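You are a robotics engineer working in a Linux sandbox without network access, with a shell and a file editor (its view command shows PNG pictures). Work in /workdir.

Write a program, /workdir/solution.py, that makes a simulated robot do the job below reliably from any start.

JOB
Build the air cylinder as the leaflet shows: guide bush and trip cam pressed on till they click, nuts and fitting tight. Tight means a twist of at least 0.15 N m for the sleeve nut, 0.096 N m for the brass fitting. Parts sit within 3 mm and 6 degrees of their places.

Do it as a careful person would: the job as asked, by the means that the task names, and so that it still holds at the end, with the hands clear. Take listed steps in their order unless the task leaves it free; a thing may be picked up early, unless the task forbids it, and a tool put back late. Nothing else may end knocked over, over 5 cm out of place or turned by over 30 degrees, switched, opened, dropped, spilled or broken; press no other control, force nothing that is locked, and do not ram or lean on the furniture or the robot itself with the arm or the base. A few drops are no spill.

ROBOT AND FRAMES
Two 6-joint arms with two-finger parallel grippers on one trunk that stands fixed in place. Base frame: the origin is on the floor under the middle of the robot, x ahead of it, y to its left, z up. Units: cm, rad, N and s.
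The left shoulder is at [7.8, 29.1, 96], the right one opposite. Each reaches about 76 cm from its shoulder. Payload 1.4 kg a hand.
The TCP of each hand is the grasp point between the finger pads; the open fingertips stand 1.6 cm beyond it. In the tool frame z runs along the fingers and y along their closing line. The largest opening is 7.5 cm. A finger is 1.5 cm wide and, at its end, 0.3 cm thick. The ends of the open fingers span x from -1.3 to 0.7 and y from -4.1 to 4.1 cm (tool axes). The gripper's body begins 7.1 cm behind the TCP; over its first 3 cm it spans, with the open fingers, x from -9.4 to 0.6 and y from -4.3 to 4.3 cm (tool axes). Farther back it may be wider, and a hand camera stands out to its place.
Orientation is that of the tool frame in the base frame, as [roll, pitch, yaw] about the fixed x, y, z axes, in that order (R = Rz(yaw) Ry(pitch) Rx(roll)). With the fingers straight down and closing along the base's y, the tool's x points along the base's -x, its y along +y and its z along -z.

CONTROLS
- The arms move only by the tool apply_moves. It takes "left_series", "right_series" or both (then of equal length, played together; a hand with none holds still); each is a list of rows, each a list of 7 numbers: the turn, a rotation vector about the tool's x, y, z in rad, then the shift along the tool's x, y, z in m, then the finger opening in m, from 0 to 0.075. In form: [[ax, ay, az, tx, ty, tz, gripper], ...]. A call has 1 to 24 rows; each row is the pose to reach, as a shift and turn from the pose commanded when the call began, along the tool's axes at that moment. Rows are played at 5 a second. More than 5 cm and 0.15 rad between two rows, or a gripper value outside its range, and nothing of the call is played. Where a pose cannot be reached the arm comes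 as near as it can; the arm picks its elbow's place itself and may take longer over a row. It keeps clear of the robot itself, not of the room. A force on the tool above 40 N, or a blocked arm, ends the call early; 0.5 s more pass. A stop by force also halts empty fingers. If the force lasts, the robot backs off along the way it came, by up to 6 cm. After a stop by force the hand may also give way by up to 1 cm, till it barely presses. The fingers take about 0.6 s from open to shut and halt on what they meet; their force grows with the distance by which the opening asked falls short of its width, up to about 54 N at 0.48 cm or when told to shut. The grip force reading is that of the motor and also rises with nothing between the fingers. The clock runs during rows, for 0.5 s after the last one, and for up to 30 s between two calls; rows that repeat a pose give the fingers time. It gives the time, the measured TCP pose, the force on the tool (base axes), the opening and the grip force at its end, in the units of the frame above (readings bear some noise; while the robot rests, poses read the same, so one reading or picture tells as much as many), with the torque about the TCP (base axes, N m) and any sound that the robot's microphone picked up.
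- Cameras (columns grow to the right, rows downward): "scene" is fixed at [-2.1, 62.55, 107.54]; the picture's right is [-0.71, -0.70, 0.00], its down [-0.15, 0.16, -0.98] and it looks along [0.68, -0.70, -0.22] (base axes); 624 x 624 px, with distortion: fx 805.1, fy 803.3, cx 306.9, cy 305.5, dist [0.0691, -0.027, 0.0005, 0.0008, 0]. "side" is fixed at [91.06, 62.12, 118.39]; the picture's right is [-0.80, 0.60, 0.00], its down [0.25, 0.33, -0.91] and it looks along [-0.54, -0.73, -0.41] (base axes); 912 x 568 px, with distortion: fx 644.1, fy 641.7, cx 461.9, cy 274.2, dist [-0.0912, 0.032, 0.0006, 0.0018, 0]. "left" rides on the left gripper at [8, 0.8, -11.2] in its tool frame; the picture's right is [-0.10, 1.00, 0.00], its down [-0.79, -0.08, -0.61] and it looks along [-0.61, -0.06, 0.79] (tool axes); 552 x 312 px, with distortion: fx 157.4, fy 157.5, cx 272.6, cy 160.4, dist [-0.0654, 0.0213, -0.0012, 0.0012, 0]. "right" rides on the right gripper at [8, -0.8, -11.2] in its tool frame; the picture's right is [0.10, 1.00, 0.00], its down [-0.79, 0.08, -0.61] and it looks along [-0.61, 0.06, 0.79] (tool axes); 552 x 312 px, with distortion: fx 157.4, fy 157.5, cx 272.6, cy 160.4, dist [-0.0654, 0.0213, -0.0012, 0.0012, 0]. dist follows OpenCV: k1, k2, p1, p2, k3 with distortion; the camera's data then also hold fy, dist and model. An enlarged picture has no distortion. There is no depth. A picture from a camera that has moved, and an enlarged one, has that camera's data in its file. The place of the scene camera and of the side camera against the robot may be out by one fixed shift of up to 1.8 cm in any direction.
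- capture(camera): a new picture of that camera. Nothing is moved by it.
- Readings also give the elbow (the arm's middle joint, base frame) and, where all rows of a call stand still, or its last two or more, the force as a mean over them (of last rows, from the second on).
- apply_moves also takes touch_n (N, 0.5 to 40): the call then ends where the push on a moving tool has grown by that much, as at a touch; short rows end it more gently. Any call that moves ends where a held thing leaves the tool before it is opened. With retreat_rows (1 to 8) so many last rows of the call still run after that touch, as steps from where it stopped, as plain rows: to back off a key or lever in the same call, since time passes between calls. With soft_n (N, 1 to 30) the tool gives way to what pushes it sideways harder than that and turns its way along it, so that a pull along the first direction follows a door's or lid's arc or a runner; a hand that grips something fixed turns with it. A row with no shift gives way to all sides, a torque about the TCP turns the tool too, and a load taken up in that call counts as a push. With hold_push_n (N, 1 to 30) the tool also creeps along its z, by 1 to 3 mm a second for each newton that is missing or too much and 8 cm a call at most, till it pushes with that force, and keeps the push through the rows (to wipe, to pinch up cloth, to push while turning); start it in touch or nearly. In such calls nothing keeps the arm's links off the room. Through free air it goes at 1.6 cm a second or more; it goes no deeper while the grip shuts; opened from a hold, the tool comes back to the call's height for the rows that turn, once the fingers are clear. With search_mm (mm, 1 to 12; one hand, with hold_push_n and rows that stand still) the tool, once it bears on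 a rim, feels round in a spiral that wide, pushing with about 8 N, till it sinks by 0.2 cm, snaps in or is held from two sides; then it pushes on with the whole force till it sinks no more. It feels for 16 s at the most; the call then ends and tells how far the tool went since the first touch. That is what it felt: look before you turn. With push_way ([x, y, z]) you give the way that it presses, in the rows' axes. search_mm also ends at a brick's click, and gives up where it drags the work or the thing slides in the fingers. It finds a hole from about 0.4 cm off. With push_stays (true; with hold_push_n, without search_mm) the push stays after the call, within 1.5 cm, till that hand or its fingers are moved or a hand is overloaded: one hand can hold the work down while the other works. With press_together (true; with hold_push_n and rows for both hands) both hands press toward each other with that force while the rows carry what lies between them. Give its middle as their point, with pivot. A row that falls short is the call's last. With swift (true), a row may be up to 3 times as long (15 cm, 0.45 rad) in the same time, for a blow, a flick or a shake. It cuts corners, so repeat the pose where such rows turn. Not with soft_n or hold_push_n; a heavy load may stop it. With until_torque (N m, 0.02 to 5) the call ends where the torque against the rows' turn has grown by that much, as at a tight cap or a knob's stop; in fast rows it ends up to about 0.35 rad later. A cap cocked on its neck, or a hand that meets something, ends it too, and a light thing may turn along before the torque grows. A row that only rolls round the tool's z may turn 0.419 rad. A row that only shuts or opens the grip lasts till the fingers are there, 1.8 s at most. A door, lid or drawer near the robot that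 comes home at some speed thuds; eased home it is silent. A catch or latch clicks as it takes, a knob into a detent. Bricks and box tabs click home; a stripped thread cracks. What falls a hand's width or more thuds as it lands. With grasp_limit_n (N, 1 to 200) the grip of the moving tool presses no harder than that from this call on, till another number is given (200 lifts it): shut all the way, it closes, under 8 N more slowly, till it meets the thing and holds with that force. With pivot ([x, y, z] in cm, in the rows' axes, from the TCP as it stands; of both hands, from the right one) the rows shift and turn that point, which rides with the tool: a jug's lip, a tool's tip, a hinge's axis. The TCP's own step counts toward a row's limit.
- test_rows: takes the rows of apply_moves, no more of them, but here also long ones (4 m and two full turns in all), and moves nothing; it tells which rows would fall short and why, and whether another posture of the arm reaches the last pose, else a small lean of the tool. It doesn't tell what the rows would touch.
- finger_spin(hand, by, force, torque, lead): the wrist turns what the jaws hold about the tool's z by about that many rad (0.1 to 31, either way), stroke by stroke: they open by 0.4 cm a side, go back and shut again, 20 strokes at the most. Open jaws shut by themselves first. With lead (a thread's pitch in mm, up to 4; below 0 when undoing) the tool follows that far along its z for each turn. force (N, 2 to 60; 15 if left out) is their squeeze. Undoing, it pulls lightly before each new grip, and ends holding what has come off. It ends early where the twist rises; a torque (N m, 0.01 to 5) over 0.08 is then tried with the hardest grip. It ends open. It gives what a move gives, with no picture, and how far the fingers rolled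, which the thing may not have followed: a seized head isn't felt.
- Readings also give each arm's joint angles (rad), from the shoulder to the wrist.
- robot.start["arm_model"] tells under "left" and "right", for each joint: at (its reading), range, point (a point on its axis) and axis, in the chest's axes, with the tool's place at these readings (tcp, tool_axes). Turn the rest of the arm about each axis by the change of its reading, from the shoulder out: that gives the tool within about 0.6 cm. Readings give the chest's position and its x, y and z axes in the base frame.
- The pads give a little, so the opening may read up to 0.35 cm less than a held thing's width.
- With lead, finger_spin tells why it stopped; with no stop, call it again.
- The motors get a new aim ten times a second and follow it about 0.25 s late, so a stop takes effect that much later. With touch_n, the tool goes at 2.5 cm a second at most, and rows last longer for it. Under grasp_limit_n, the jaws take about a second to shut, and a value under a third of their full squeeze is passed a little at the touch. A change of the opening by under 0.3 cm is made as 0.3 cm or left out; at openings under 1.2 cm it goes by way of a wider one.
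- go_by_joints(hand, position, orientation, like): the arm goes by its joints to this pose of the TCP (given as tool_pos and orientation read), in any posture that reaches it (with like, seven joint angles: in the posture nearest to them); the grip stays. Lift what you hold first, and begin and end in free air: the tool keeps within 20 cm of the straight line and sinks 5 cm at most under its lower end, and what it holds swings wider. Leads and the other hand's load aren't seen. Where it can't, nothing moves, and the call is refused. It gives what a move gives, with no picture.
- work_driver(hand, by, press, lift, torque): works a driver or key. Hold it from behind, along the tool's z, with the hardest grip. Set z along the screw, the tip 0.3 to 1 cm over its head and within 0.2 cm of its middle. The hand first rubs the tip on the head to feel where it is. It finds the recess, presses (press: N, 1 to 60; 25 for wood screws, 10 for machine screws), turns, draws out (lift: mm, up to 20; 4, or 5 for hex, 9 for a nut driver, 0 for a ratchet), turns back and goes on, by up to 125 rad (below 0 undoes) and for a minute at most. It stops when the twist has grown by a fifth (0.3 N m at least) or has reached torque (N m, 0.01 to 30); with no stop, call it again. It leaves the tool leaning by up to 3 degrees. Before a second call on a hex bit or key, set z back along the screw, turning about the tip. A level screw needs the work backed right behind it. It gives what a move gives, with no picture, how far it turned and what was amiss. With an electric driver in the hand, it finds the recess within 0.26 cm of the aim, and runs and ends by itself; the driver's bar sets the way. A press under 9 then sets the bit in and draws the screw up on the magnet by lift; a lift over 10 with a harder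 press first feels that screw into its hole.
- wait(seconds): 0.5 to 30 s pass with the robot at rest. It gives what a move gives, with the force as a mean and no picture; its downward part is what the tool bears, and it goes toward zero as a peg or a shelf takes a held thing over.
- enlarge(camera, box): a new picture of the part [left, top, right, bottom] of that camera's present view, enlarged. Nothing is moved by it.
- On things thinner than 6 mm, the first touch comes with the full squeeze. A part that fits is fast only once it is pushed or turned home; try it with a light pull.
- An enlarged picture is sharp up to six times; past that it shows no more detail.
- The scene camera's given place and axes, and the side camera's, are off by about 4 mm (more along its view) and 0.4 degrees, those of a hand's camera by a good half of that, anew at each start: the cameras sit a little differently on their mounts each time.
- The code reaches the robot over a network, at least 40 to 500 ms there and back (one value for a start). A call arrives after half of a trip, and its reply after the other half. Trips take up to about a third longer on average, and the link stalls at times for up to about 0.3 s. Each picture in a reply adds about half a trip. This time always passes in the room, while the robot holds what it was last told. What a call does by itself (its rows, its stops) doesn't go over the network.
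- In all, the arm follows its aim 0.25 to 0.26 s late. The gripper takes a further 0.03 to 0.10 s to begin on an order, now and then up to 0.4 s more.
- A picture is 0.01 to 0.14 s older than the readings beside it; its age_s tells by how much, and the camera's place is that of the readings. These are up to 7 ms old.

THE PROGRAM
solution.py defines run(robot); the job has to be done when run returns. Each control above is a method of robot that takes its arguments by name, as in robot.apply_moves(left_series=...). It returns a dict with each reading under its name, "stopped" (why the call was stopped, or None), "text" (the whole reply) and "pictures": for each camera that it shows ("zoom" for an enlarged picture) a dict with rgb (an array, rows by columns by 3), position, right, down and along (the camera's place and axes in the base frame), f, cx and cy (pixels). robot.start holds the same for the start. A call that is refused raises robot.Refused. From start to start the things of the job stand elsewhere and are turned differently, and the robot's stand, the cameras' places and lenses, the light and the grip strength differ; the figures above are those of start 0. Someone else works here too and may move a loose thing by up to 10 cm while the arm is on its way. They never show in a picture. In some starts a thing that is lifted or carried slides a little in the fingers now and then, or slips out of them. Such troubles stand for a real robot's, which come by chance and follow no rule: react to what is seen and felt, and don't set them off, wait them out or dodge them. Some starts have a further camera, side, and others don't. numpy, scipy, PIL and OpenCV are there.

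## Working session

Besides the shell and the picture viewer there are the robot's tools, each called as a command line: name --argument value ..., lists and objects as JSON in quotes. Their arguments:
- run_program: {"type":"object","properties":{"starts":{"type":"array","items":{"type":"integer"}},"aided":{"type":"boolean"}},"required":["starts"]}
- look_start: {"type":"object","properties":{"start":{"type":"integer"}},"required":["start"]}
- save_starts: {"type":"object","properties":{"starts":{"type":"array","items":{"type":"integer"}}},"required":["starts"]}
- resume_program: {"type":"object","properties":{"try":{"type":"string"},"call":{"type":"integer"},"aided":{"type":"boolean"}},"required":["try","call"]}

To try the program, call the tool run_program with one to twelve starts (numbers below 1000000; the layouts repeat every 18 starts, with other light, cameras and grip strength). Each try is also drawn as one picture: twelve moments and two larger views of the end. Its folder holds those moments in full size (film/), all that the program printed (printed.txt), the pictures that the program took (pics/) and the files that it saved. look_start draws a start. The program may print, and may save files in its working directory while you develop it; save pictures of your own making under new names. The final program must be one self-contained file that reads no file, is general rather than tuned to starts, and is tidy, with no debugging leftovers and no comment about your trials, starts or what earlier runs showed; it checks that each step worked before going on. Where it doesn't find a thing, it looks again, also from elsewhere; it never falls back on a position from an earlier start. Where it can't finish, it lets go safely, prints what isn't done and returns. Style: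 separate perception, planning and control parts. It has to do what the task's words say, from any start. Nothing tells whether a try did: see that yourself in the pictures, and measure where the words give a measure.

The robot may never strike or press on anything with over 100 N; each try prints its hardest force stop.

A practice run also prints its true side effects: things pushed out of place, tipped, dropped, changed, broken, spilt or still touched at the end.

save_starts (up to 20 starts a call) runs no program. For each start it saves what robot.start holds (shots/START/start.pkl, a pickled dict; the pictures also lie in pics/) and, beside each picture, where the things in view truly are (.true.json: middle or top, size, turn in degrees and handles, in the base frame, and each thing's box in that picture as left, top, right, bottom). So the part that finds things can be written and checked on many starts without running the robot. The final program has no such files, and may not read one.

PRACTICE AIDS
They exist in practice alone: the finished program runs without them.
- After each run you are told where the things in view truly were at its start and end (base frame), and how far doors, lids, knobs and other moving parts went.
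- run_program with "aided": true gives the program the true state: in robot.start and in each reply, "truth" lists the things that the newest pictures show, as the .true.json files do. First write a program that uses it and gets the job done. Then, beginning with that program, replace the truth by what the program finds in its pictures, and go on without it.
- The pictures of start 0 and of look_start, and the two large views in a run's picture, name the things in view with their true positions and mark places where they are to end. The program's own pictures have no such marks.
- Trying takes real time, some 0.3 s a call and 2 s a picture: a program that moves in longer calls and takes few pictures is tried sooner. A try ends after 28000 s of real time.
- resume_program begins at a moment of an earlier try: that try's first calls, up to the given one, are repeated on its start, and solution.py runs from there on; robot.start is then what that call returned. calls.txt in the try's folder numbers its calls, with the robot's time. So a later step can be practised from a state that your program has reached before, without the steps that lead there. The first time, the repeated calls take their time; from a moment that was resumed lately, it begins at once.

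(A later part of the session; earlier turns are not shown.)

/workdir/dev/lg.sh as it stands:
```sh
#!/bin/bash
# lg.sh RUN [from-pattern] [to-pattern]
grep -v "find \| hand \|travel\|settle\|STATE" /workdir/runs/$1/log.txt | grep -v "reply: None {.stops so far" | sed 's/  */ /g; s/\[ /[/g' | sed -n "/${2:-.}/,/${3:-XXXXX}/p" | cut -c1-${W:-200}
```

```bash
cd /workdir && for p in 56:685 56:1524 56:3073 56:3158 57:3410 80:562 80:3275 64:2241 69:1178 71:4557; do s=${p%%:*}; t=${p##*:}; echo "=== $s"; W=200 dev/lg.sh 025_start$s | grep -B7 -A3 "^ \?$t .*SETBACK" ; done
```

```text
=== 56
 663 257 #168 held barrel merit 1.22 n 702 [0.018 -0.035 0.01 0. 0.001 -0. ] | at [-0.2 -0.11 11.21] tilt 0.2 | true [-0.2 -0.1 11.2] tilt 180
 669 259 #174 held barrel merit 1.13 n 798 [-0.009 -0.008 0.016 -0.003 0.003 0.003] | at [-0.12 -0.05 10.24] tilt 0.4 | true [-0.1 0. 10.2] tilt 180
 669 259 #174 centre [-0.148 -0.04 -0.064]
 678 263 #181 held barrel merit 1.12 n 812 [0.001 0.006 -0.002 0.001 -0.001 -0.001] | at [0.04 0.06 10.38] tilt 0.5 | true [0. 0.1 10.4] tilt 179
 678 263 #181 centre [0.004 0.052 0.081]
 684 263 #186 held barrel merit 1.16 n 811 [-0.003 -0.001 0.002 0. 0.001 -0.001] | at [0.05 0.06 10.38] tilt 0.6 | true [0.1 0.1 10.4] tilt 179
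 684 263 #186 insert 0 miss [0.008 0.047 0.081] tilt 0.01 F [-1.6, -1.1, -1.1]
 685 267 #187 SETBACK the right arm cannot reach there
 704 282 #196 lying barrel merit 1.10 [0.003 -0.022 -0.043 -0.001 -0. -0.002] | at [0. -0.02 7.36] tilt 0.0 | true [0. 0. 7.4] tilt 180
 704 282 #196 misfit barrel 0.17 IN
 704 282 #196 STEP 3 put in a piston
=== 56
1428 678 #535 lying sleeve nut merit 0.62 [0.305 0.042 -0.001 -0.016 -0.006 -0.026] | at [13.01 6.88 1.08] tilt 89.6 | true [12.9 7. 1.1] tilt 90
1428 678 #535 misfit sleeve nut 63.59 
1480 678 #535 PLAN sleeve nut 5.6 [l t44 l-50 r4 c0.8 at [13. 6.9 1.3]] [l t50 l-50 r4 c1.2 at [2.2 2.2 15.7]]
1503 710 #540 lying sleeve nut merit 0.68 [-0.11 -0.038 0.157 -0.013 -0.004 0.003] | at [12.9 6.84 1.24] tilt 90.4 | true [12.9 7. 1.1] tilt 90
1508 719 #544 grip width 2.05 of 2.20 force 59.1
1522 726 #551 held sleeve nut merit 0.59 n 383 [0.083 0.01 0.457 -0.026 0.137 -0.02 ] | at [2.53 2.42 19.32] tilt 7.9 | true [2.6 2.2 19.5] tilt 12
1524 726 #551 held sleeve nut merit 0.82 n 381 [0.04 0.275 0.305 -0.143 0.071 -0.148] | at [2.61 2.14 19.44] tilt 12.8 | true [2.6 2.2 19.5] tilt 12
1524 726 #551 SETBACK the sleeve nut has moved in the fingers
1524 726 #551 FROM HAND sleeve nut rests [l t44 l-46 r2 c0.2 at [-16. -22.5 1.1]]
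1537 735 #556 held sleeve nut merit 0.77 n 466 [-0.047 -0.027 0.01 0.015 -0.015 0.016] | at [-15.73 -22.11 3.47] tilt 90.1 | true [-15.7 -22. 3.5] tilt 90
1539 735 #556 held sleeve nut merit 0.77 n 468 [-0.048 -0.027 0.012 0.016 -0.016 0.017] | at [-15.73 -22.12 3.47] tilt 90.1 | true [-15.7 -22. 3.5] tilt 90
=== 56
2985 1323 #828 reply: None {'heard': 'snap'}
2985 1323 #828 grip width 2.06 of 2.20 force 59.5
2997 1326 #829 turn 1.13 total 25.2 height 0.21 limit 0.12 False off [-0.256 0.38 -0.885] F [3.7, -3.1, 0.5] T [0.42, -0.06, 0.0] | true [2.2 -2.2 15.3] yaw 176.0 tilt 0 
3012 1330 #830 reply: None {'heard': 'pop'}
3012 1330 #830 grip width 2.06 of 2.20 force 59.1
3032 1334 #831 turn 1.13 total 26.4 height 0.19 limit 0.12 False off [-0.446 0.492 -1.311] F [4.4, -3.8, -1.4] T [0.33, 0.24, -0.06] | true [2.2 -2.2 15.2] yaw 124.0 tilt 0 
3066 1343 #833 grip width 2.92 of 2.20 force 59.0
3073 1348 #837 SETBACK the fingers did not close on the sleeve nut
3074 1348 #837 STROKE [r t90 l90 r4 c0.7 at [2.2 -2.2 15.3]] 0.46 -0.85
3087 1359 #843 lying sleeve nut merit 0.81 [-0.01 -0.048 -0.062 0.003 0.004 -0. ] | at [2.19 -2.25 15.2 ] tilt 0.3 | true [2.2 -2.2 15.2] tilt 0
3095 1371 #848 grip width 2.05 of 2.20 force 59.2
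=== 56
3124 1380 #851 turn 1.31 total 2.6 height 0.08 limit 0.12 False off [0.05 -0.01 0.079] F [5.5, 2.6, -2.5] T [0.06, -0.18, 0.08] | true [2.2 -2.2 15.2] yaw -23.0 tilt 0 
3134 1386 #859 lying sleeve nut merit 0.85 [-0.007 -0.041 -0.006 0.013 0. -0. ] | at [2.19 -2.24 15.15] tilt 0.8 | true [2.2 -2.2 15.2] tilt 0
3134 1386 #859 STEP 13 screw on a sleeve nut
3134 1386 #859 misfit sleeve nut 73.35 
3134 1386 #859 PLAN sleeve nut 0.3 [r t40 l50 r2 c0.1 at [-16. -15. 1.1]] [r t50 l50 r2 c0.2 at [-2.2 2.2 15.7]]
3147 1396 #865 lying sleeve nut merit 0.24 [0.37 0.07 0.081 0.246 -0.129 -3.078] | at [-15.6 -14.89 1.17] tilt 80.0 | true [-16. -22.6 1.1] tilt 90
3158 1407 #872 lying sleeve nut merit 0.20 [-0.122 0.248 0.306 -0. -0.001 0.057] | at [-16.1 -14.71 1.39] tilt 90.3 | true [-16. -22.6 1.1] tilt 90
3158 1407 #872 SETBACK the sleeve nut is not where it should be
3220 1458 #924 check sleeve nut merit 0.87 n 520 [-16.047 -22.608 1.055]
3220 1458 #924 check trip cam merit 1.27 n 474 [-9.813 -11.227 1.221]
3222 1458 #924 check brass fitting merit 0.90 n 615 [9.574 -8.664 0.899]
=== 57
3324 1496 #801 lying sleeve nut merit 0.85 [-0.085 -0.094 0.004 -0.003 -0. 0.017] | at [-20.9 -25.17 0.53] tilt 100.2 | true [-20.9 -25.2 0.5] tilt 100
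3332 1509 #804 reply: stopped in row 10 (right hand): the force on the tool changed by as much as was asked; the commanded pose now lies on the row's line, as far along as the tool got {}
3367 1518 #810 grip width 1.27 of 1.40 force 58.4
3384 1526 #816 held sleeve nut merit 1.01 n 453 [0.63 0.044 0.062 -0.002 0.031 0.014] | at [4.97 -22.09 3.62] tilt 109.3 | true [5. -22. 3.7] tilt 110
3400 1534 #824 raised 0.31 against 0.21 -0.23469781875610352 -0.002079606056213379
3400 1534 #824 lying sleeve nut merit 0.21 [0.784 -0.039 0.263 -0.137 -0.011 -0.015] | at [5.61 -22.58 1.66] tilt 117.4 | true [5.5 -23.2 1. ] tilt 77
3410 1542 #830 lying sleeve nut merit 0.27 [-0.848 -0.184 -0.217 0.265 -0.104 -0.285] | at [3.98 -22.72 1.18] tilt 93.7 | true [5.5 -23.2 1. ] tilt 77
3410 1542 #830 SETBACK the sleeve nut is not where it should be
3483 1604 #883 check trip cam merit 1.32 n 541 [-3.588 -23.401 1.198]
3483 1604 #883 check brass fitting merit 0.99 n 600 [-16.273 -16.04 0.855]
3489 1604 #883 misfit sleeve nut 74.86 
=== 80
 126 50 #56 check washer merit 1.30 n 281 [-12.506 -7.801 1.073]
 454 50 #56 STEP 1 put in a buffer ring
 454 50 #56 misfit buffer ring 42.96 
 512 50 #56 PLAN buffer ring 9.6 [r t15 l-15 r2 c1.4 at [8.9 6. 0.5]] [r t14 l-15 r2 c1.1 at [0. -6.2 3.6]]
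 541 92 #63 lying buffer ring merit 0.16 [0.006 -0.079 0.255 -0.006 0.017 -0. ] | at [8.91 5.92 0.76] tilt 0.2 | true [7.8 -1.2 0.5] tilt 0
 562 109 #72 raised 0.24 against 0.24 -0.34828776121139526 -0.04376626014709473
 562 109 #72 lying buffer ring merit 0.24 [1.259 0.667 0.794 0.005 0.678 0.004] | at [10.17 6.67 1.3 ] tilt 37.9 | true [7.8 -1.2 0.5] tilt 0
 562 109 #72 SETBACK the buffer ring is not where it should be
 627 157 #127 check barrel merit 1.04 n 1329 [-6.307 26.191 4.141]
 627 157 #127 check piston merit 1.14 n 867 [22.886 23.408 0.451]
 628 157 #127 check spring merit 1.29 n 543 [12.596 19.602 3.002]
=== 80
3249 1419 #916 lying sleeve nut merit 0.87 [-0.008 0.038 0.003 0.004 -0.006 0. ] | at [-2.21 2.24 15.15] tilt 0.4 | true [-2.2 2.2 15.2] tilt 0
3249 1419 #916 STEP 14 screw on a sleeve nut
3250 1419 #916 misfit sleeve nut 87.26 
3250 1419 #916 PLAN sleeve nut 0.5 [r t29 l-60 r2 c0.0 at [-14.7 -25.2 1.1]] [r t59 l-60 r2 c0.3 at [-2.2 -2.2 15.7]]
3259 1426 #921 lying sleeve nut merit 0.81 [0.101 0.26 0.019 -0.002 -0.003 -0.001] | at [-14.6 -24.94 1.1 ] tilt 89.7 | true [-14.6 -24.9 1.1] tilt 90
3265 1433 #924 grip width 2.05 of 2.20 force 56.9
3273 1437 #926 reply: stopped in row 9 (right hand): the held thing left the tool; the commanded pose is now the measured one {}
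3275 1439 #927 SETBACK the sleeve nut slipped out of the fingers
3340 1484 #981 check trip cam merit 1.39 n 555 [4.711 -23.5 1.215]
3340 1484 #981 check brass fitting merit 1.02 n 582 [-17.221 -3.41 0.871]
3346 1484 #981 misfit sleeve nut 64.01 
=== 64
2221 1011 #632 held sleeve nut merit 0.83 n 171 [-0.041 0.014 0.055 0.004 0.002 0.007] | at [2.32 -2.2 15.74] tilt 0.9 | true [2.4 -2.4 16.2] tilt 1
2221 1011 #632 insert 0 miss [0.098 -0.012 0.039] tilt 0.01 F [0.3, -0.4, 1.5]
2227 1013 #633 reply: None {'heard': 'thud'}
2234 1014 #637 rival 0.36 against 0.51 misfit 0.99 against 2.24
2234 1014 #637 lying sleeve nut merit 0.51 [-0.423 -0.383 0.377 0.313 0.019 0. ] | at [1.78 -2.58 16.08] tilt 18.0 | true [2.2 2.2 15.2] tilt 0
2241 1020 #642 rival 0.26 against 0.47 misfit 0.86 against 1.93
2241 1020 #642 lying sleeve nut merit 0.47 [0.356 0.455 -0.553 0.11 -0.084 -0. ] | at [2.56 -1.74 15.15] tilt 7.9 | true [2.2 2.2 15.2] tilt 0
2241 1020 #642 SETBACK the sleeve nut is not where it should be
2300 1065 #691 check sleeve nut merit 1.17 n 245 [-13.286 -25.181 1.073]
2300 1065 #691 check sleeve nut merit 1.01 n 427 [-17.904 -20.342 1.069]
2301 1065 #691 check trip cam merit 1.33 n 378 [8.625 -3.485 1.221]
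=== 69
1133 427 #308 raised 0.77 against 0.81 -0.08628476858139034 -0.049965512752532915
1133 427 #308 lying guide bush merit 0.81 [-0.013 -0.057 0.077 -0.026 0.01 -0. ] | at [-0.32 30.34 0.21] tilt 177.2 | true [-0.3 30.4 0.1] tilt 180
1139 436 #311 grip width 2.17 of 2.30 force 58.8
1155 445 #320 held guide bush merit 0.96 n 330 [-0.079 -0.004 0.3 -0. -0.033 0. ] | at [-14.41 14.95 3.61] tilt 112.2 | true [-14.4 15. 3.8] tilt 113
1169 452 #329 raised 0.43 against 0.46 -0.18886089324951172 0.012199640274047852
1169 452 #329 lying guide bush merit 0.46 [0.412 0.274 0.066 0.142 0.023 0.054] | at [-14.1 15.24 1.33] tilt 103.3 | true [-14.2 14.4 1.2] tilt 90
1178 459 #335 lying guide bush merit 0.47 [0.174 -0.184 -0.7 0.003 0.066 0.167] | at [-14.34 14.79 0.57] tilt 110.9 | true [-14.2 14.4 1.2] tilt 90
1178 459 #335 SETBACK the guide bush is not where it should be
1236 501 #387 check washer merit 1.28 n 340 [-12.513 7.798 1.071]
1236 501 #387 check washer merit 1.24 n 382 [-12.509 2.599 1.069]
1237 501 #387 check washer merit 1.24 n 329 [-12.509 -2.595 1.065]
=== 71
4513 1821 #1036 turn 0.07 total 0.1 height 0.00 limit 0.33 True off [0.17 0.036 -0.046] F [-1.3, -0.5, 0.3] T [0.05, -0.19, -0.12] | true [-2.1 2.2 15.1] yaw 126.0 tilt 0 
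4523 1826 #1045 lying sleeve nut merit 0.84 [0.09 0.063 -0.041 0.021 -0.02 0. ] | at [-2.11 2.26 15.03] tilt 1.7 | true [-2.1 2.2 15.1] tilt 0
4523 1826 #1045 STEP 23 press on the trip cam
4523 1826 #1045 misfit trip cam 74.61 
4530 1826 #1045 PLAN trip cam 1.0 [r t19 l20 r2 c0.0 at [-11.5 -19.2 1.2]] [r t20 l20 r2 c0.9 at [0. 0. 16.9]]
4545 1843 #1051 lying trip cam merit 0.06 [-0.177 0.088 0.268 0.058 -0.034 0. ] | at [-11.68 -19.11 1.48] tilt 4.0 | true [-3.8 -24.1 1.2] tilt 0
4557 1851 #1059 lying trip cam merit 0.15 [-0.638 -0.517 1.005 0.086 0.068 0. ] | at [-12.14 -19.72 2.22] tilt 6.3 | true [-3.8 -24.1 1.2] tilt 0
4557 1851 #1059 SETBACK the trip cam is not where it should be
4614 1905 #1114 check brass fitting merit 0.95 n 803 [1.619 14.704 0.852]
4624 1905 #1114 misfit trip cam 81.27 
4632 1905 #1114 PLAN trip cam 1.0 [r t19 l20 r2 c0.0 at [-3.8 -24.1 1.2]] [r t20 l20 r2 c0.9 at [0. 0. 16.9]]
```

```bash
cd /workdir && W=220 dev/lg.sh 025_start56 "STEP 12 " "STEP 13 " | head -90; grep -n "heard" runs/025_start*/log.txt | sed 's/  */ /g' | cut -c1-120
```

```text
2175 1065 #716 STEP 12 screw on a sleeve nut
2175 1065 #716 misfit sleeve nut 63.63 
2176 1065 #716 PLAN sleeve nut 0.4 [r t10 l80 r2 c0.0 at [-5.7 -19.4 1.1]] [r t80 l80 r4 c0.2 at [2.2 -2.2 15.7]]
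2185 1071 #721 lying sleeve nut merit 0.71 [0.2 0.065 0.023 0.011 0.002 -0.007] | at [-5.52 -19.3 1.1 ] tilt 89.5 | true [-5.5 -19.3 1.1] tilt 90
2190 1078 #724 grip width 2.06 of 2.20 force 59.2
2207 1084 #731 held sleeve nut merit 0.90 n 368 [-0.005 -0.004 0.068 0. 0.022 -0.003] | at [2.31 -2.13 19.69] tilt 1.2 | true [2.3 -2.1 19.7] tilt 1
2215 1088 #737 held sleeve nut merit 0.81 n 425 [0.013 -0.004 -0.012 -0.001 -0.005 0.006] | at [2.36 -2.11 17.26] tilt 0.7 | true [2.4 -2.1 17.3] tilt 0
2227 1097 #742 peck [0. 0.] sunk 0.55 off [-0.062 0.009] F [-1.5, -0.4, 2.5] | at [2.13 -2.19 15.65] tilt 0.6 | true [2.2 -2.2 15.7] tilt 0
2237 1097 #747 held sleeve nut merit 0.82 n 403 [0.009 0.004 -0.001 0. -0.008 -0.001] | at [2.2 -2.18 15.65] tilt 0.1 | true [2.2 -2.2 15.7] tilt 0
2237 1097 #747 insert 0 miss [0.002 0.017 -0.05 ] tilt 0.00 F [-1.5, -0.4, 2.5]
2251 1102 #754 lying sleeve nut merit 0.83 [-0. 0.031 -0.028 0.005 -0.006 -0. ] | at [2.2 -2.17 15.67] tilt 0.5 | true [2.2 -2.2 15.7] tilt 0
2251 1102 #754 misfit sleeve nut 0.10 IN
2252 1102 #754 STROKE [l t50 l50 r4 c0.4 at [2.2 -2.2 15.7]] 0.39 -0.79
2267 1116 #761 lying sleeve nut merit 0.90 [0.002 -0.01 0.006 -0. -0.002 -0. ] | at [2.2 -2.18 15.68] tilt 0.5 | true [2.2 -2.2 15.7] tilt 0
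2276 1126 #766 grip width 2.12 of 2.20 force 16.3
2285 1128 #767 turn 0.77 total 0.8 height 0.60 limit 0.12 False off [-0.204 0.281 -0.61 ] F [0.0, -1.4, -2.5] T [0.03, 0.15, 0.06] | true [2.2 -2.2 15.7] yaw -123.0 tilt 0 
2300 1138 #773 grip width 2.11 of 2.20 force 15.9
2314 1142 #774 turn 1.17 total 1.9 height 0.58 limit 0.12 False off [-0.312 0.432 -0.752] F [5.1, -2.2, -0.2] T [0.08, 0.12, 0.07] | true [2.2 -2.2 15.7] yaw 170.0 tilt 0 
2330 1146 #775 grip width 2.06 of 2.20 force 59.1
2347 1149 #776 turn 1.14 total 3.1 height 0.56 limit 0.12 False off [0.116 0.387 -0.531] F [2.6, -0.1, -2.8] T [-0.02, 0.16, 0.07] | true [2.2 -2.2 15.6] yaw 118.0 tilt 0 
2383 1158 #777 reply: None {'heard': 'pop'}
2390 1159 #778 grip width 2.86 of 2.20 force 58.9
2399 1161 #779 reply: stopped in row 8 (left hand): the torque grew by the amount asked; the commanded pose is now the measured one {'heard': 'snap'}
2399 1161 #779 turn 0.62 total 3.7 height 0.55 limit 0.12 True off [-1.069 1.057 -1.011] F [-6.4, 3.4, 3.9] T [-0.02, -0.12, 0.38] | true [2.3 -2.2 15.6] yaw 59.0 tilt 0 
2405 1164 #780 grip width 2.04 of 2.20 force 59.1
2415 1167 #781 turn 1.17 total 4.9 height 0.53 limit 0.12 False off [-0.611 0.24 -1.161] F [6.2, -1.9, -3.2] T [-0.01, 0.41, 0.04] | true [2.3 -2.2 15.6] yaw -10.0 tilt 0 
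2443 1175 #782 reply: None {'heard': 'pop'}
2449 1176 #783 grip width 2.86 of 2.20 force 59.1
2458 1178 #784 reply: stopped in row 8 (left hand): the torque grew by the amount asked; the commanded pose is now the measured one {'heard': 'snap'}
2458 1178 #784 turn 0.63 total 5.5 height 0.52 limit 0.12 True off [-0.504 0.803 -0.907] F [-0.6, 0.0, 2.5] T [0.09, 0.05, 0.01] | true [2.2 -2.2 15.6] yaw -71.0 tilt 0 
2465 1181 #785 grip width 2.04 of 2.20 force 59.0
2477 1184 #786 turn 1.17 total 6.7 height 0.50 limit 0.12 False off [-0.49 0.182 -0.701] F [3.7, -0.5, 0.0] T [0.11, 0.22, 0.03] | true [2.2 -2.2 15.6] yaw -143.0 tilt 0 
2510 1192 #787 reply: None {'heard': 'pop'}
2515 1193 #788 grip width 2.90 of 2.20 force 59.1
2527 1195 #789 reply: stopped in row 8 (left hand): the torque grew by the amount asked; the commanded pose is now the measured one {'heard': 'snap'}
2527 1195 #789 turn 0.62 total 7.3 height 0.49 limit 0.12 True off [-0.657 0.893 -0.895] F [0.7, 0.5, 2.5] T [0.14, 0.08, 0.07] | true [2.1 -2.2 15.5] yaw 152.0 tilt 0 
2536 1198 #790 grip width 2.04 of 2.20 force 59.5
2548 1201 #791 turn 1.17 total 8.5 height 0.47 limit 0.12 False off [-0.724 0.355 -1.152] F [0.6, -0.5, -4.0] T [-0.07, 0.15, 0.01] | true [2.1 -2.2 15.5] yaw 85.0 tilt 0 
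2578 1209 #792 reply: None {'heard': 'pop'}
2583 1210 #793 grip width 2.87 of 2.20 force 59.2
2592 1212 #794 reply: stopped in row 7 (left hand): the torque grew by the amount asked; the commanded pose is now the measured one {}
2592 1212 #794 turn 0.61 total 9.1 height 0.46 limit 0.12 True off [-0.565 0.829 -0.918] F [1.6, -1.1, 2.0] T [0.19, 0.1, 0.06] | true [2.2 -2.2 15.5] yaw 26.0 tilt 0 
2600 1215 #795 grip width 2.06 of 2.20 force 58.5
2612 1218 #796 turn 1.17 total 10.2 height 0.44 limit 0.12 False off [-0.387 0.299 -0.708] F [5.8, -1.9, -2.5] T [0.16, 0.31, -0.01] | true [2.2 -2.2 15.5] yaw -42.0 tilt 0 
2624 1222 #797 reply: None {'heard': 'snap'}
2624 1222 #797 grip width 2.06 of 2.20 force 59.1
2635 1225 #798 turn 1.14 total 11.4 height 0.43 limit 0.12 False off [-0.269 0.475 -1.045] F [6.1, -3.1, -2.3] T [0.18, 0.21, 0.06] | true [2.2 -2.2 15.5] yaw -104.0 tilt 0 
2660 1233 #799 reply: None {'heard': 'pop'}
2664 1235 #800 grip width 2.89 of 2.20 force 58.8
2671 1237 #801 reply: stopped in row 7 (left hand): the torque grew by the amount asked; the commanded pose is now the measured one {'heard': 'snap'}
2671 1237 #801 turn 0.57 total 12.0 height 0.42 limit 0.12 True off [-0.679 0.779 -0.984] F [2.5, 0.3, 3.0] T [-0.02, 0.12, 0.04] | true [2.1 -2.2 15.5] yaw -159.0 tilt 0 
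2676 1240 #802 grip width 2.05 of 2.20 force 59.2
2683 1242 #803 turn 1.17 total 13.1 height 0.40 limit 0.12 False off [-0.569 0.21 -0.859] F [5.7, -2.7, -0.6] T [0.27, 0.37, -0.03] | true [2.1 -2.2 15.4] yaw 134.0 tilt 0 
2692 1246 #804 reply: None {'heard': 'pop'}
2692 1246 #804 grip width 2.06 of 2.20 force 59.0
2701 1249 #805 turn 1.14 total 14.3 height 0.38 limit 0.12 False off [-0.84 0.644 -1.913] F [-5.5, -3.1, -12.3] T [-0.05, -0.03, 0.06] | true [2.2 -2.2 15.4] yaw 74.0 tilt 0 
2712 1252 #806 grip width 2.08 of 2.20 force 59.4
2724 1255 #807 turn 1.16 total 15.4 height 0.36 limit 0.12 False off [-0.674 0.514 -1.483] F [2.4, -2.4, -3.7] T [0.01, 0.18, 0.04] | true [2.2 -2.2 15.4] yaw 6.0 tilt 0 
2756 1264 #809 grip width 2.84 of 2.20 force 59.3
2768 1267 #810 turn 1.09 total 16.5 height 0.34 limit 0.12 False off [-0.284 0.566 -1.117] F [6.7, -3.3, 0.5] T [0.38, 0.32, 0.04] | true [2.2 -2.2 15.4] yaw -62.0 tilt 0 
2780 1271 #811 grip width 2.08 of 2.20 force 59.5
2791 1274 #812 turn 1.15 total 17.7 height 0.33 limit 0.12 False off [-0.597 0.499 -1.477] F [-2.7, -1.2, -8.7] T [-0.15, 0.17, 0.09] | true [2.2 -2.2 15.4] yaw -129.0 tilt 0 
2802 1277 #813 grip width 2.06 of 2.20 force 58.4
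2807 1278 #814 reply: stopped in row 2 (left hand): the torque grew by the amount asked; the commanded pose is now the measured one {}
2807 1278 #814 turn 0.02 total 17.7 height 0.33 limit 0.12 True off [-0.093 0.084 -0.58 ] F [0.3, 0.3, -0.8] T [0.09, 0.06, -0.07] | true [2.2 -2.2 15.4] yaw -120.0 tilt 0 
2812 1280 #815 grip width 2.06 of 2.20 force 59.0
2824 1283 #816 turn 1.17 total 18.9 height 0.31 limit 0.18 False off [-0.167 0.171 -0.401] F [4.3, -1.9, 0.3] T [0.21, 0.49, 0.02] | true [2.2 -2.2 15.4] yaw 173.0 tilt 0 
2855 1292 #818 grip width 2.89 of 2.20 force 58.7
2862 1295 #819 reply: stopped in row 7 (left hand): the torque grew by the amount asked; the commanded pose is now the measured one {}
2862 1295 #819 turn 0.63 total 19.5 height 0.30 limit 0.12 True off [-0.578 0.814 -0.711] F [1.4, -1.1, 1.9] T [0.21, 0.14, 0.01] | true [2.2 -2.2 15.3] yaw 118.0 tilt 0 
2868 1298 #820 grip width 2.06 of 2.20 force 58.6
2880 1300 #821 turn 1.16 total 20.7 height 0.28 limit 0.12 False off [-0.358 0.283 -0.602] F [6.7, -3.4, -2.6] T [0.19, 0.38, 0.07] | true [2.2 -2.2 15.3] yaw 51.0 tilt 0 
2893 1304 #822 grip width 2.06 of 2.20 force 59.1
2908 1306 #823 turn 1.15 total 21.8 height 0.26 limit 0.12 False off [-0.543 0.553 -1.162] F [5.8, -1.2, -0.7] T [0.27, 0.19, -0.03] | true [2.2 -2.2 15.3] yaw -16.0 tilt 0 
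2926 1310 #824 reply: None {'heard': 'snap'}
2926 1310 #824 grip width 2.10 of 2.20 force 58.6
2941 1313 #825 turn 1.15 total 22.9 height 0.24 limit 0.12 False off [-0.051 0.288 -0.552] F [4.4, -1.6, 0.6] T [0.21, 0.13, 0.03] | true [2.2 -2.2 15.3] yaw -73.0 tilt 0 
2954 1316 #826 reply: None {'heard': 'pop'}
2954 1316 #826 grip width 2.06 of 2.20 force 59.3
2970 1320 #827 turn 1.16 total 24.1 height 0.22 limit 0.12 False off [0.006 0.127 -0.291] F [5.0, -1.5, 1.2] T [0.22, 0.22, 0.07] | true [2.2 -2.2 15.3] yaw -134.0 tilt 0 
2985 1323 #828 reply: None {'heard': 'snap'}
2985 1323 #828 grip width 2.06 of 2.20 force 59.5
2997 1326 #829 turn 1.13 total 25.2 height 0.21 limit 0.12 False off [-0.256 0.38 -0.885] F [3.7, -3.1, 0.5] T [0.42, -0.06, 0.0] | true [2.2 -2.2 15.3] yaw 176.0 tilt 0 
3012 1330 #830 reply: None {'heard': 'pop'}
3012 1330 #830 grip width 2.06 of 2.20 force 59.1
3032 1334 #831 turn 1.13 total 26.4 height 0.19 limit 0.12 False off [-0.446 0.492 -1.311] F [4.4, -3.8, -1.4] T [0.33, 0.24, -0.06] | true [2.2 -2.2 15.2] yaw 124.0 tilt 0 
3066 1343 #833 grip width 2.92 of 2.20 force 59.0
3073 1348 #837 SETBACK the fingers did not close on the sleeve nut
3074 1348 #837 STROKE [r t90 l90 r4 c0.7 at [2.2 -2.2 15.3]] 0.46 -0.85
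3087 1359 #843 lying sleeve nut merit 0.81 [-0.01 -0.048 -0.062 0.003 0.004 -0. ] | at [2.19 -2.25 15.2 ] tilt 0.3 | true [2.2 -2.2 15.2] tilt 0
runs/025_start56/log.txt:234:1048 481 #356 reply: None {'heard': 'snap'}
runs/025_start56/log.txt:532:2383 1158 #777 reply: None {'heard': 'pop'}
runs/025_start56/log.txt:534:2399 1161 #779 reply: stopped in row 8 (left hand): the torque grew by the amount asked; th
runs/025_start56/log.txt:538:2443 1175 #782 reply: None {'heard': 'pop'}
runs/025_start56/log.txt:540:2458 1178 #784 reply: stopped in row 8 (left hand): the torque grew by the amount asked; th
runs/025_start56/log.txt:544:2510 1192 #787 reply: None {'heard': 'pop'}
runs/025_start56/log.txt:546:2527 1195 #789 reply: stopped in row 8 (left hand): the torque grew by the amount asked; th
runs/025_start56/log.txt:550:2578 1209 #792 reply: None {'heard': 'pop'}
runs/025_start56/log.txt:556:2624 1222 #797 reply: None {'heard': 'snap'}
runs/025_start56/log.txt:559:2660 1233 #799 reply: None {'heard': 'pop'}
runs/025_start56/log.txt:561:2671 1237 #801 reply: stopped in row 7 (left hand): the torque grew by the amount asked; th
runs/025_start56/log.txt:565:2692 1246 #804 reply: None {'heard': 'pop'}
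runs/025_start56/log.txt:586:2926 1310 #824 reply: None {'heard': 'snap'}
runs/025_start56/log.txt:589:2954 1316 #826 reply: None {'heard': 'pop'}
runs/025_start56/log.txt:592:2985 1323 #828 reply: None {'heard': 'snap'}
runs/025_start56/log.txt:595:3012 1330 #830 reply: None {'heard': 'pop'}
runs/025_start56/log.txt:979:5474 2361 #1380 reply: None {'heard': 'snap'}
runs/025_start57/log.txt:223:1209 539 #335 reply: None {'heard': 'snap'}
runs/025_start57/log.txt:798:4906 2268 #1214 reply: None {'heard': 'snap'}
runs/025_start60/log.txt:252:1047 438 #375 reply: None {'heard': 'snap'}
runs/025_start60/log.txt:890:5040 2122 #1254 reply: None {'heard': 'snap'}
runs/025_start64/log.txt:269:1201 511 #353 reply: None {'heard': 'snap'}
runs/025_start64/log.txt:476:2227 1013 #633 reply: None {'heard': 'thud'}
runs/025_start64/log.txt:876:4743 2049 #1181 reply: None {'heard': 'snap'}
runs/025_start68/log.txt:218: 960 410 #326 reply: None {'heard': 'snap'}
runs/025_start68/log.txt:741:4293 1718 #1072 reply: None {'heard': 'snap'}
runs/025_start69/log.txt:288:1413 564 #434 reply: None {'heard': 'snap'}
runs/025_start69/log.txt:848:4793 2058 #1258 reply: None {'heard': 'snap'}
runs/025_start71/log.txt:224:1111 447 #335 reply: None {'heard': 'snap'}
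runs/025_start71/log.txt:770:4750 1987 #1159 reply: None {'heard': 'snap'}
runs/025_start80/log.txt:314:1470 633 #474 reply: None {'heard': 'snap'}
runs/025_start80/log.txt:878:4638 2032 #1309 reply: None {'heard': 'snap'}
```

```bash
cd /workdir && cat src/70_arm.py src/62_turning.py
```

```text
# =============================================================================================
# Control: the arms
# =============================================================================================

class Setback(Exception):
    """A step did not go as planned."""


class Arm:
    """Moves one arm, and knows from its readings where it is.

    read_pose is the tool's pose in the base frame as last read, and angles are those of its links. held
    is the Part in its fingers, held_pose that part's pose in the tool frame, and good_grip tells whether
    it may be put in like that. stop tells why the last move ended early, and shunned lists the poses of
    the tool in which something has failed.
    """

    ROWS_PER_CALL, BACKLASH, STIFFNESS = 22, 0.0018, np.array([255, 255, 185, 14, 14, 14])

    def __init__(self, rig, side, kit_origin):
        start = rig.robot.start
        self.rig, self.side = rig, side
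        self.chain = Chain(start["arm_model"][side], np.array(start["chest position"], float))
        self.kinematics, self.angles = Kinematics(self.chain, kit_origin), np.zeros(6)
        self.take_readings()
        self.command, self.asked_opening, self.trim = self.read_pose, self.opening, np.zeros(6)
        self.mount = self.given_mount = inverse(self.read_pose) @ camera_pose(start["pictures"][side])
        self.body = ArmBody(self.kinematics, np.copysign(0.8, self.chain.base[1]))
        self.held, self.held_pose, self.good_grip = None, np.eye(4), True
        self.stop, self.shunned = "", []

    def reading(self, name):
        return self.rig.readings[f"{self.side}_{name}"]

    def follow(self, pose):
        """Notes that the motors have gone to a pose of the tool. The first link trails its motor by some backlash."""
        angles = self.chain.angles(pose)
        angles[0] += np.clip(self.angles[0] - angles[0], -self.BACKLASH, self.BACKLASH)
        self.read_pose, self.angles = pose, angles

    def take_readings(self):
        self.follow(frame(self.reading("tool_pos"), Rotation.from_euler("xyz", self.reading("orientation")).as_matrix()))

    @property
    def pose(self):
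        return self.kinematics.pose(self.angles)

    @property
    def opening(self):
        return self.reading("grip_width")

    @property
    def load(self):
        return placed(self.held_pose, self.held.kind.clouds) if self.held else []

    def bodies(self):
        return self.body.hand_bodies(self.pose, self.opening) + self.body.limb_bodies(self.angles)

    def play(self, commands, openings=None, **options):
        """Plays commanded poses of the base frame. Tells whether all were played."""
        openings = [self.asked_opening] * len(commands) if openings is None else openings
        for first in range(0, len(commands), self.ROWS_PER_CALL):
            batch, start = list(zip(commands, openings))[first:first + self.ROWS_PER_CALL], self.command
            steps = [(inverse(start) @ command, opening) for command, opening in batch]
            rows = [[*rotation_vector(step[:3, :3]), *step[:3, 3] / 100, min(opening, FULL_OPENING) / 100]
                    for step, opening in steps]
            reply = self.rig.call("apply_moves", **{f"{self.side}_series": np.array(rows).tolist()}, **options)
            for self.command, self.asked_opening in batch:
                self.follow(self.command)
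            self.take_readings()
            self.stop = reply["stopped"] or next((key for key in reply if "out of reach" in key), "")
            if "row's line" in self.stop:
                self.command = min(line_of_poses(start, self.command, 0.02, 0.1),
                                   key=lambda pose: norm(pose[:3, 3] - self.reading("tool_pos")))
            elif self.stop:
                self.command, self.trim = self.read_pose, np.zeros(6)
            self.check_load()
            if self.stop:
                return False
        return True

    def check_load(self):
        part = self.held
        if part and "left the tool" in self.stop:
            self.rig.call("wait", seconds=1.5)
        if part and self.opening < 0.2:
            self.held, part.losses = None, part.losses + 1
            raise Setback(f"the {part.kind.name} slipped out of the fingers")

    def command_for(self, pose):
        angles = self.kinematics.angles(pose)
        if self.chain.leeway(angles) < -0.05:
            raise Setback(f"the {self.side} arm cannot reach there")
        return self.chain.pose(angles + self.trim)

    def sweep(self, corners):
        """Goes through the corners of a way in joint space, easing in and out of each leg."""
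        commands = []
        for a, b in zip(corners, corners[1:]):
            poses = [self.chain.pose(angles) for angles in np.linspace(a, b, 9)]
            steps = np.array([difference(p, q) for p, q in zip(poses, poses[1:])])
            rows = 8 * max(np.linalg.norm(steps[:, :3], axis=1).max() / 4.0,
                           np.linalg.norm(steps[:, 3:], axis=1).max() / 0.135, np.abs(b - a).max() / 8 / 0.2)
            speeds = np.minimum(1, 0.45 * np.minimum(np.arange(1, rows + 3), np.arange(1, rows + 3)[::-1]))
            shares = np.cumsum(speeds) / speeds.sum() if rows > 0.4 else [1.0]
            commands += [self.chain.pose(a + (b - a) * share) for share in shares]
        return self.play(commands)

    def travel(self, goal_angles, obstacles):
        """Takes the arm through free air to a posture."""
        def clearance(angles):
            clouds = self.body.clouds(angles, self.opening, self.load)
            return min(obstacles.clearance(clouds, 5.0, -1.0), self.chain.outreach(angles) - 1)

        corners = PathFinder(clearance, self.chain.low + 0.06, self.chain.high - 0.06, self.angles, goal_angles).path()
        if corners is None:
            raise Setback(f"no free way for the {self.side} arm")
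        self.trim = np.zeros(6)
        if not self.sweep([self.chain.angles(self.command), *corners[1:]]):
            raise Setback(f"the {self.side} arm was stopped on its way")
        lag = difference(self.read_pose, self.command)
        note("travel", self.side, len(corners), "q", self.angles, "lag", lag)
        if norm(lag[:3]) > 0.3 or norm(lag[3:]) > 0.015:
            self.command = self.read_pose

    def commands_through(self, goals, step, turn_step):
        """Commands that take the tool in straight lines through poses of the kit frame."""
        corners = [self.command, *map(self.command_for, goals)]
        return [pose for a, b in zip(corners, corners[1:]) for pose in line_of_poses(a, b, step, turn_step)]

    def glide(self, *goals, step=1.0, turn_step=0.1, **options):
        return self.play(self.commands_through(goals, step, turn_step), **options)

    def settle(self, goal, tolerance, point=(0, 0, 0)):
        """Trims the command till a point of the tool frame is within tolerance (along x, y and z) of
        where it is with the tool at the goal. Each try comes from above, so that the joints' friction
        acts as it will on the way down."""
        for gain in (0.9, 0.65, 0.5, 0.4, 0.4):
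            miss = transform(goal, point) - transform(self.pose, point)
            note("settle", self.side, miss)
            if norm(miss / tolerance) < 1:
                break
            self.trim += self.kinematics.angles(shifted(goal, gain * miss)) - self.kinematics.angles(goal)
            if not self.glide(*(shifted(goal, Z_AXIS * rise) for rise in (0.5, 0.5, 0.25, 0))):
                break

    def bear_down(self, point, forces):
        """Pushes straight down at a point that the hand touches, with one force after the other, until
        a click is heard. Each soft joint is sent as far beyond its angle as its load will bend it back."""
        rest, clicks = self.chain.angles(self.command), self.rig.clicks
        points, axes, _ = self.kinematics.links(self.angles)
        bends, borne = -np.cross(axes, point - points)[:, 2] / 100 / self.STIFFNESS, 0
        for force in forces:
            ramp = [*np.arange(borne, force, 2.0), force, force, force]
            played, borne = self.play([self.chain.pose(rest + bends * push) for push in ramp]), force
            note("bear", force, "F", self.reading("wrist_force"), "T", self.reading("torque"), "at", self.pose[:3, 3], self.rig.clicks, trace_truth(BUSH, frame(point), self), trace_truth(CAM, frame(point), self))
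            if not played or self.rig.clicks > clicks:
                break
        self.play(line_of_poses(self.command, self.chain.pose(rest), 0.7, 0.04))

    def open(self, opening):
        """Sets the opening of the fingers. Tells whether they got that far apart."""
        if abs(opening - self.asked_opening) > 0.05:
            self.play([self.command], [opening])
        return self.opening > opening - 0.2

    def shut(self, squeeze, width, way=(), opening=0.0, **options):
        """Grips, after going a way of commands at an opening. Tells whether the fingers met about a width."""
        self.play([*way, (way or [self.command])[-1]], [opening] * len(way) + [0], grasp_limit_n=squeeze, **options)
        if self.opening > width + 0.15:
            self.play([self.command] * 3, [0] * 3)
        note("grip", "width %.2f of %.2f" % (self.opening, width), "force", self.reading("gripper_force"))
        return -0.5 < self.opening - width < 0.7


class Rig:
    """The robot with its two arms, its latest readings and the number of clicks it has heard."""

    def __init__(self, robot, kit_origin):
        self.robot, self.readings, self.clicks = robot, dict(robot.start), 0
        self.arms = [Arm(self, side, kit_origin) for side in ("left", "right")]

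    def call(self, control, **arguments):
        try:
            reply = getattr(self.robot, control)(**arguments)
        except self.robot.Refused as refusal:
            raise Setback(f"{control} was refused: {refusal}") from refusal
        self.readings.update(reply)
        self.clicks += any(sound in str(reply.get("heard")) for sound in ("snap", "click"))
        trace_call(self, control, arguments, reply)
        return reply

    def other(self, arm):
        return self.arms[1 - self.arms.index(arm)]

    def holder(self):
        return next((arm for arm in self.arms if arm.held), None)


# =============================================================================================
# Planning: pressing and screwing
# =============================================================================================

def fingertip_hold(kind, pose, height, arms, bodies):
    """The most upright hold on an upright part, with the fingertips' lowest corners at a height by its axis; or None."""
    leans, point = np.radians(np.arange(-40, 66, 5)), Z_AXIS * (height - pose[2, 3])
    _, back, front, _, _ = FINGER_SECTIONS[0]
    corners = [(np.interp(lean, (-0.05, 0.05), (back, front)), 0, FINGERTIP) for lean in leans]
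    grips = np.array([frame(point, tool_axes(0, lean)) @ inverse(frame(corner)) for lean, corner in zip(leans, corners)])
    holds = cheapest_holds([Station(kind, frame(pose[:3, 3]), arms, Obstacles(bodies), grips)], 4 * np.abs(leans))[1]
    return holds and holds[0]


def pressing_hold(place, arms, bodies):
    """A hold whose fingertips stand just over a part that rests in its place, or None."""
    return fingertip_hold(place.kind, place.rest, place.rest[2, 3] + place.kind.height / 2 + 0.3, arms, bodies)


def pinching_hold(spring, arms, bodies):
    """A hold on the end of the spring that stands out of the barrel, whose rim the fingertips will graze; or None."""
    return fingertip_hold(SPRING, shifted(spring.pose, Z_AXIS * 0.2), BARREL_TOP + 0.22, arms, bodies)


def longest_run(flags):
    """The indices of the longest run of true flags round a circle."""
    order = (np.arange(len(flags)) + np.argmin(flags)) % len(flags)
    return max((list(run) for flag, run in itertools.groupby(order, key=flags.__getitem__) if flag), key=len, default=[])


class Stroke:
    """A way to screw a part on: the hold to come and go by, the opening between the grips, and the
    angles about the part's axis, from the hold, at which the tool starts and ends."""

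    PLAY, GAP, MOST_YAW = 0.45, 0.2, 1.25

    def __init__(self, hold, start, end):
        self.hold, self.start, self.end = hold, start, end
        self.opening = hold.width + 2 * self.PLAY


def best_stroke(place, height, arms, bodies):
    """The longest stroke with a firm grip on a part that stands up to a height above its place, or None."""
    kind, room, (grips, grip_costs) = place.kind, Obstacles(bodies), grips_of(place.kind)
    grips, grip_costs = grips[grip_costs < 0.45], grip_costs[grip_costs < 0.45]
    seat = Station(kind, place.pose, arms, room, grips, least_rise=height - 0.5)
    entry = Station(kind, shifted(place.pose, Z_AXIS * height), arms, room, grips[:1])
    opening, step, all_tools = kind.width + 2 * Stroke.PLAY, kind.spins[1], seat.spun @ grips[:, None]
    wrist_yaws = np.abs([arm.kinematics.rough_angles(all_tools)[..., 4] for arm in arms])
    reached = np.isfinite(seat.guesses) & (wrist_yaws < Stroke.MOST_YAW)
    weights = np.array([1 / (1 + grip_costs + 0.5 * dislike(arm, all_tools).max(1)) for arm in arms])

    def widened(hold, angle, way):
        for _ in range(3):
            tool = turned(hold.tool, rotation(Z_AXIS * (angle + way * step / 4)), place.pose[:3, 3])
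            if all(is_free(hold.arm, shifted(tool, -Z_AXIS * sink), opening, room, Stroke.GAP) for sink in (0, height)):
                angle += way * step / 4
        return angle

    best, best_worth, hopes = None, 0.0, reached.sum(2) * weights
    for choice in zip(*np.unravel_index(np.argsort(-hopes, axis=None), hopes.shape)):
        if hopes[choice] <= best_worth * 1.05:
            break
        arm, tools = arms[choice[0]], all_tools[choice[1]]
        run = longest_run([flag and is_free(arm, tool, opening, room, Stroke.GAP)
                           for flag, tool in zip(reached[choice], tools)])
        if len(run) > 1 and len(run) * weights[choice] > best_worth:
            for index in np.argsort(np.abs(np.arange(len(run)) - len(run) / 2)):
                hold = entry.examine(arm, shifted(tools[run[index]], Z_AXIS * height), 0)
                if hold:
                    best, best_worth = (hold, (len(run) - 1 - index) * step, -index * step), len(run) * weights[choice]
                    break
    return best and Stroke(best[0], widened(best[0], best[1], 1), widened(best[0], best[2], -1))
```

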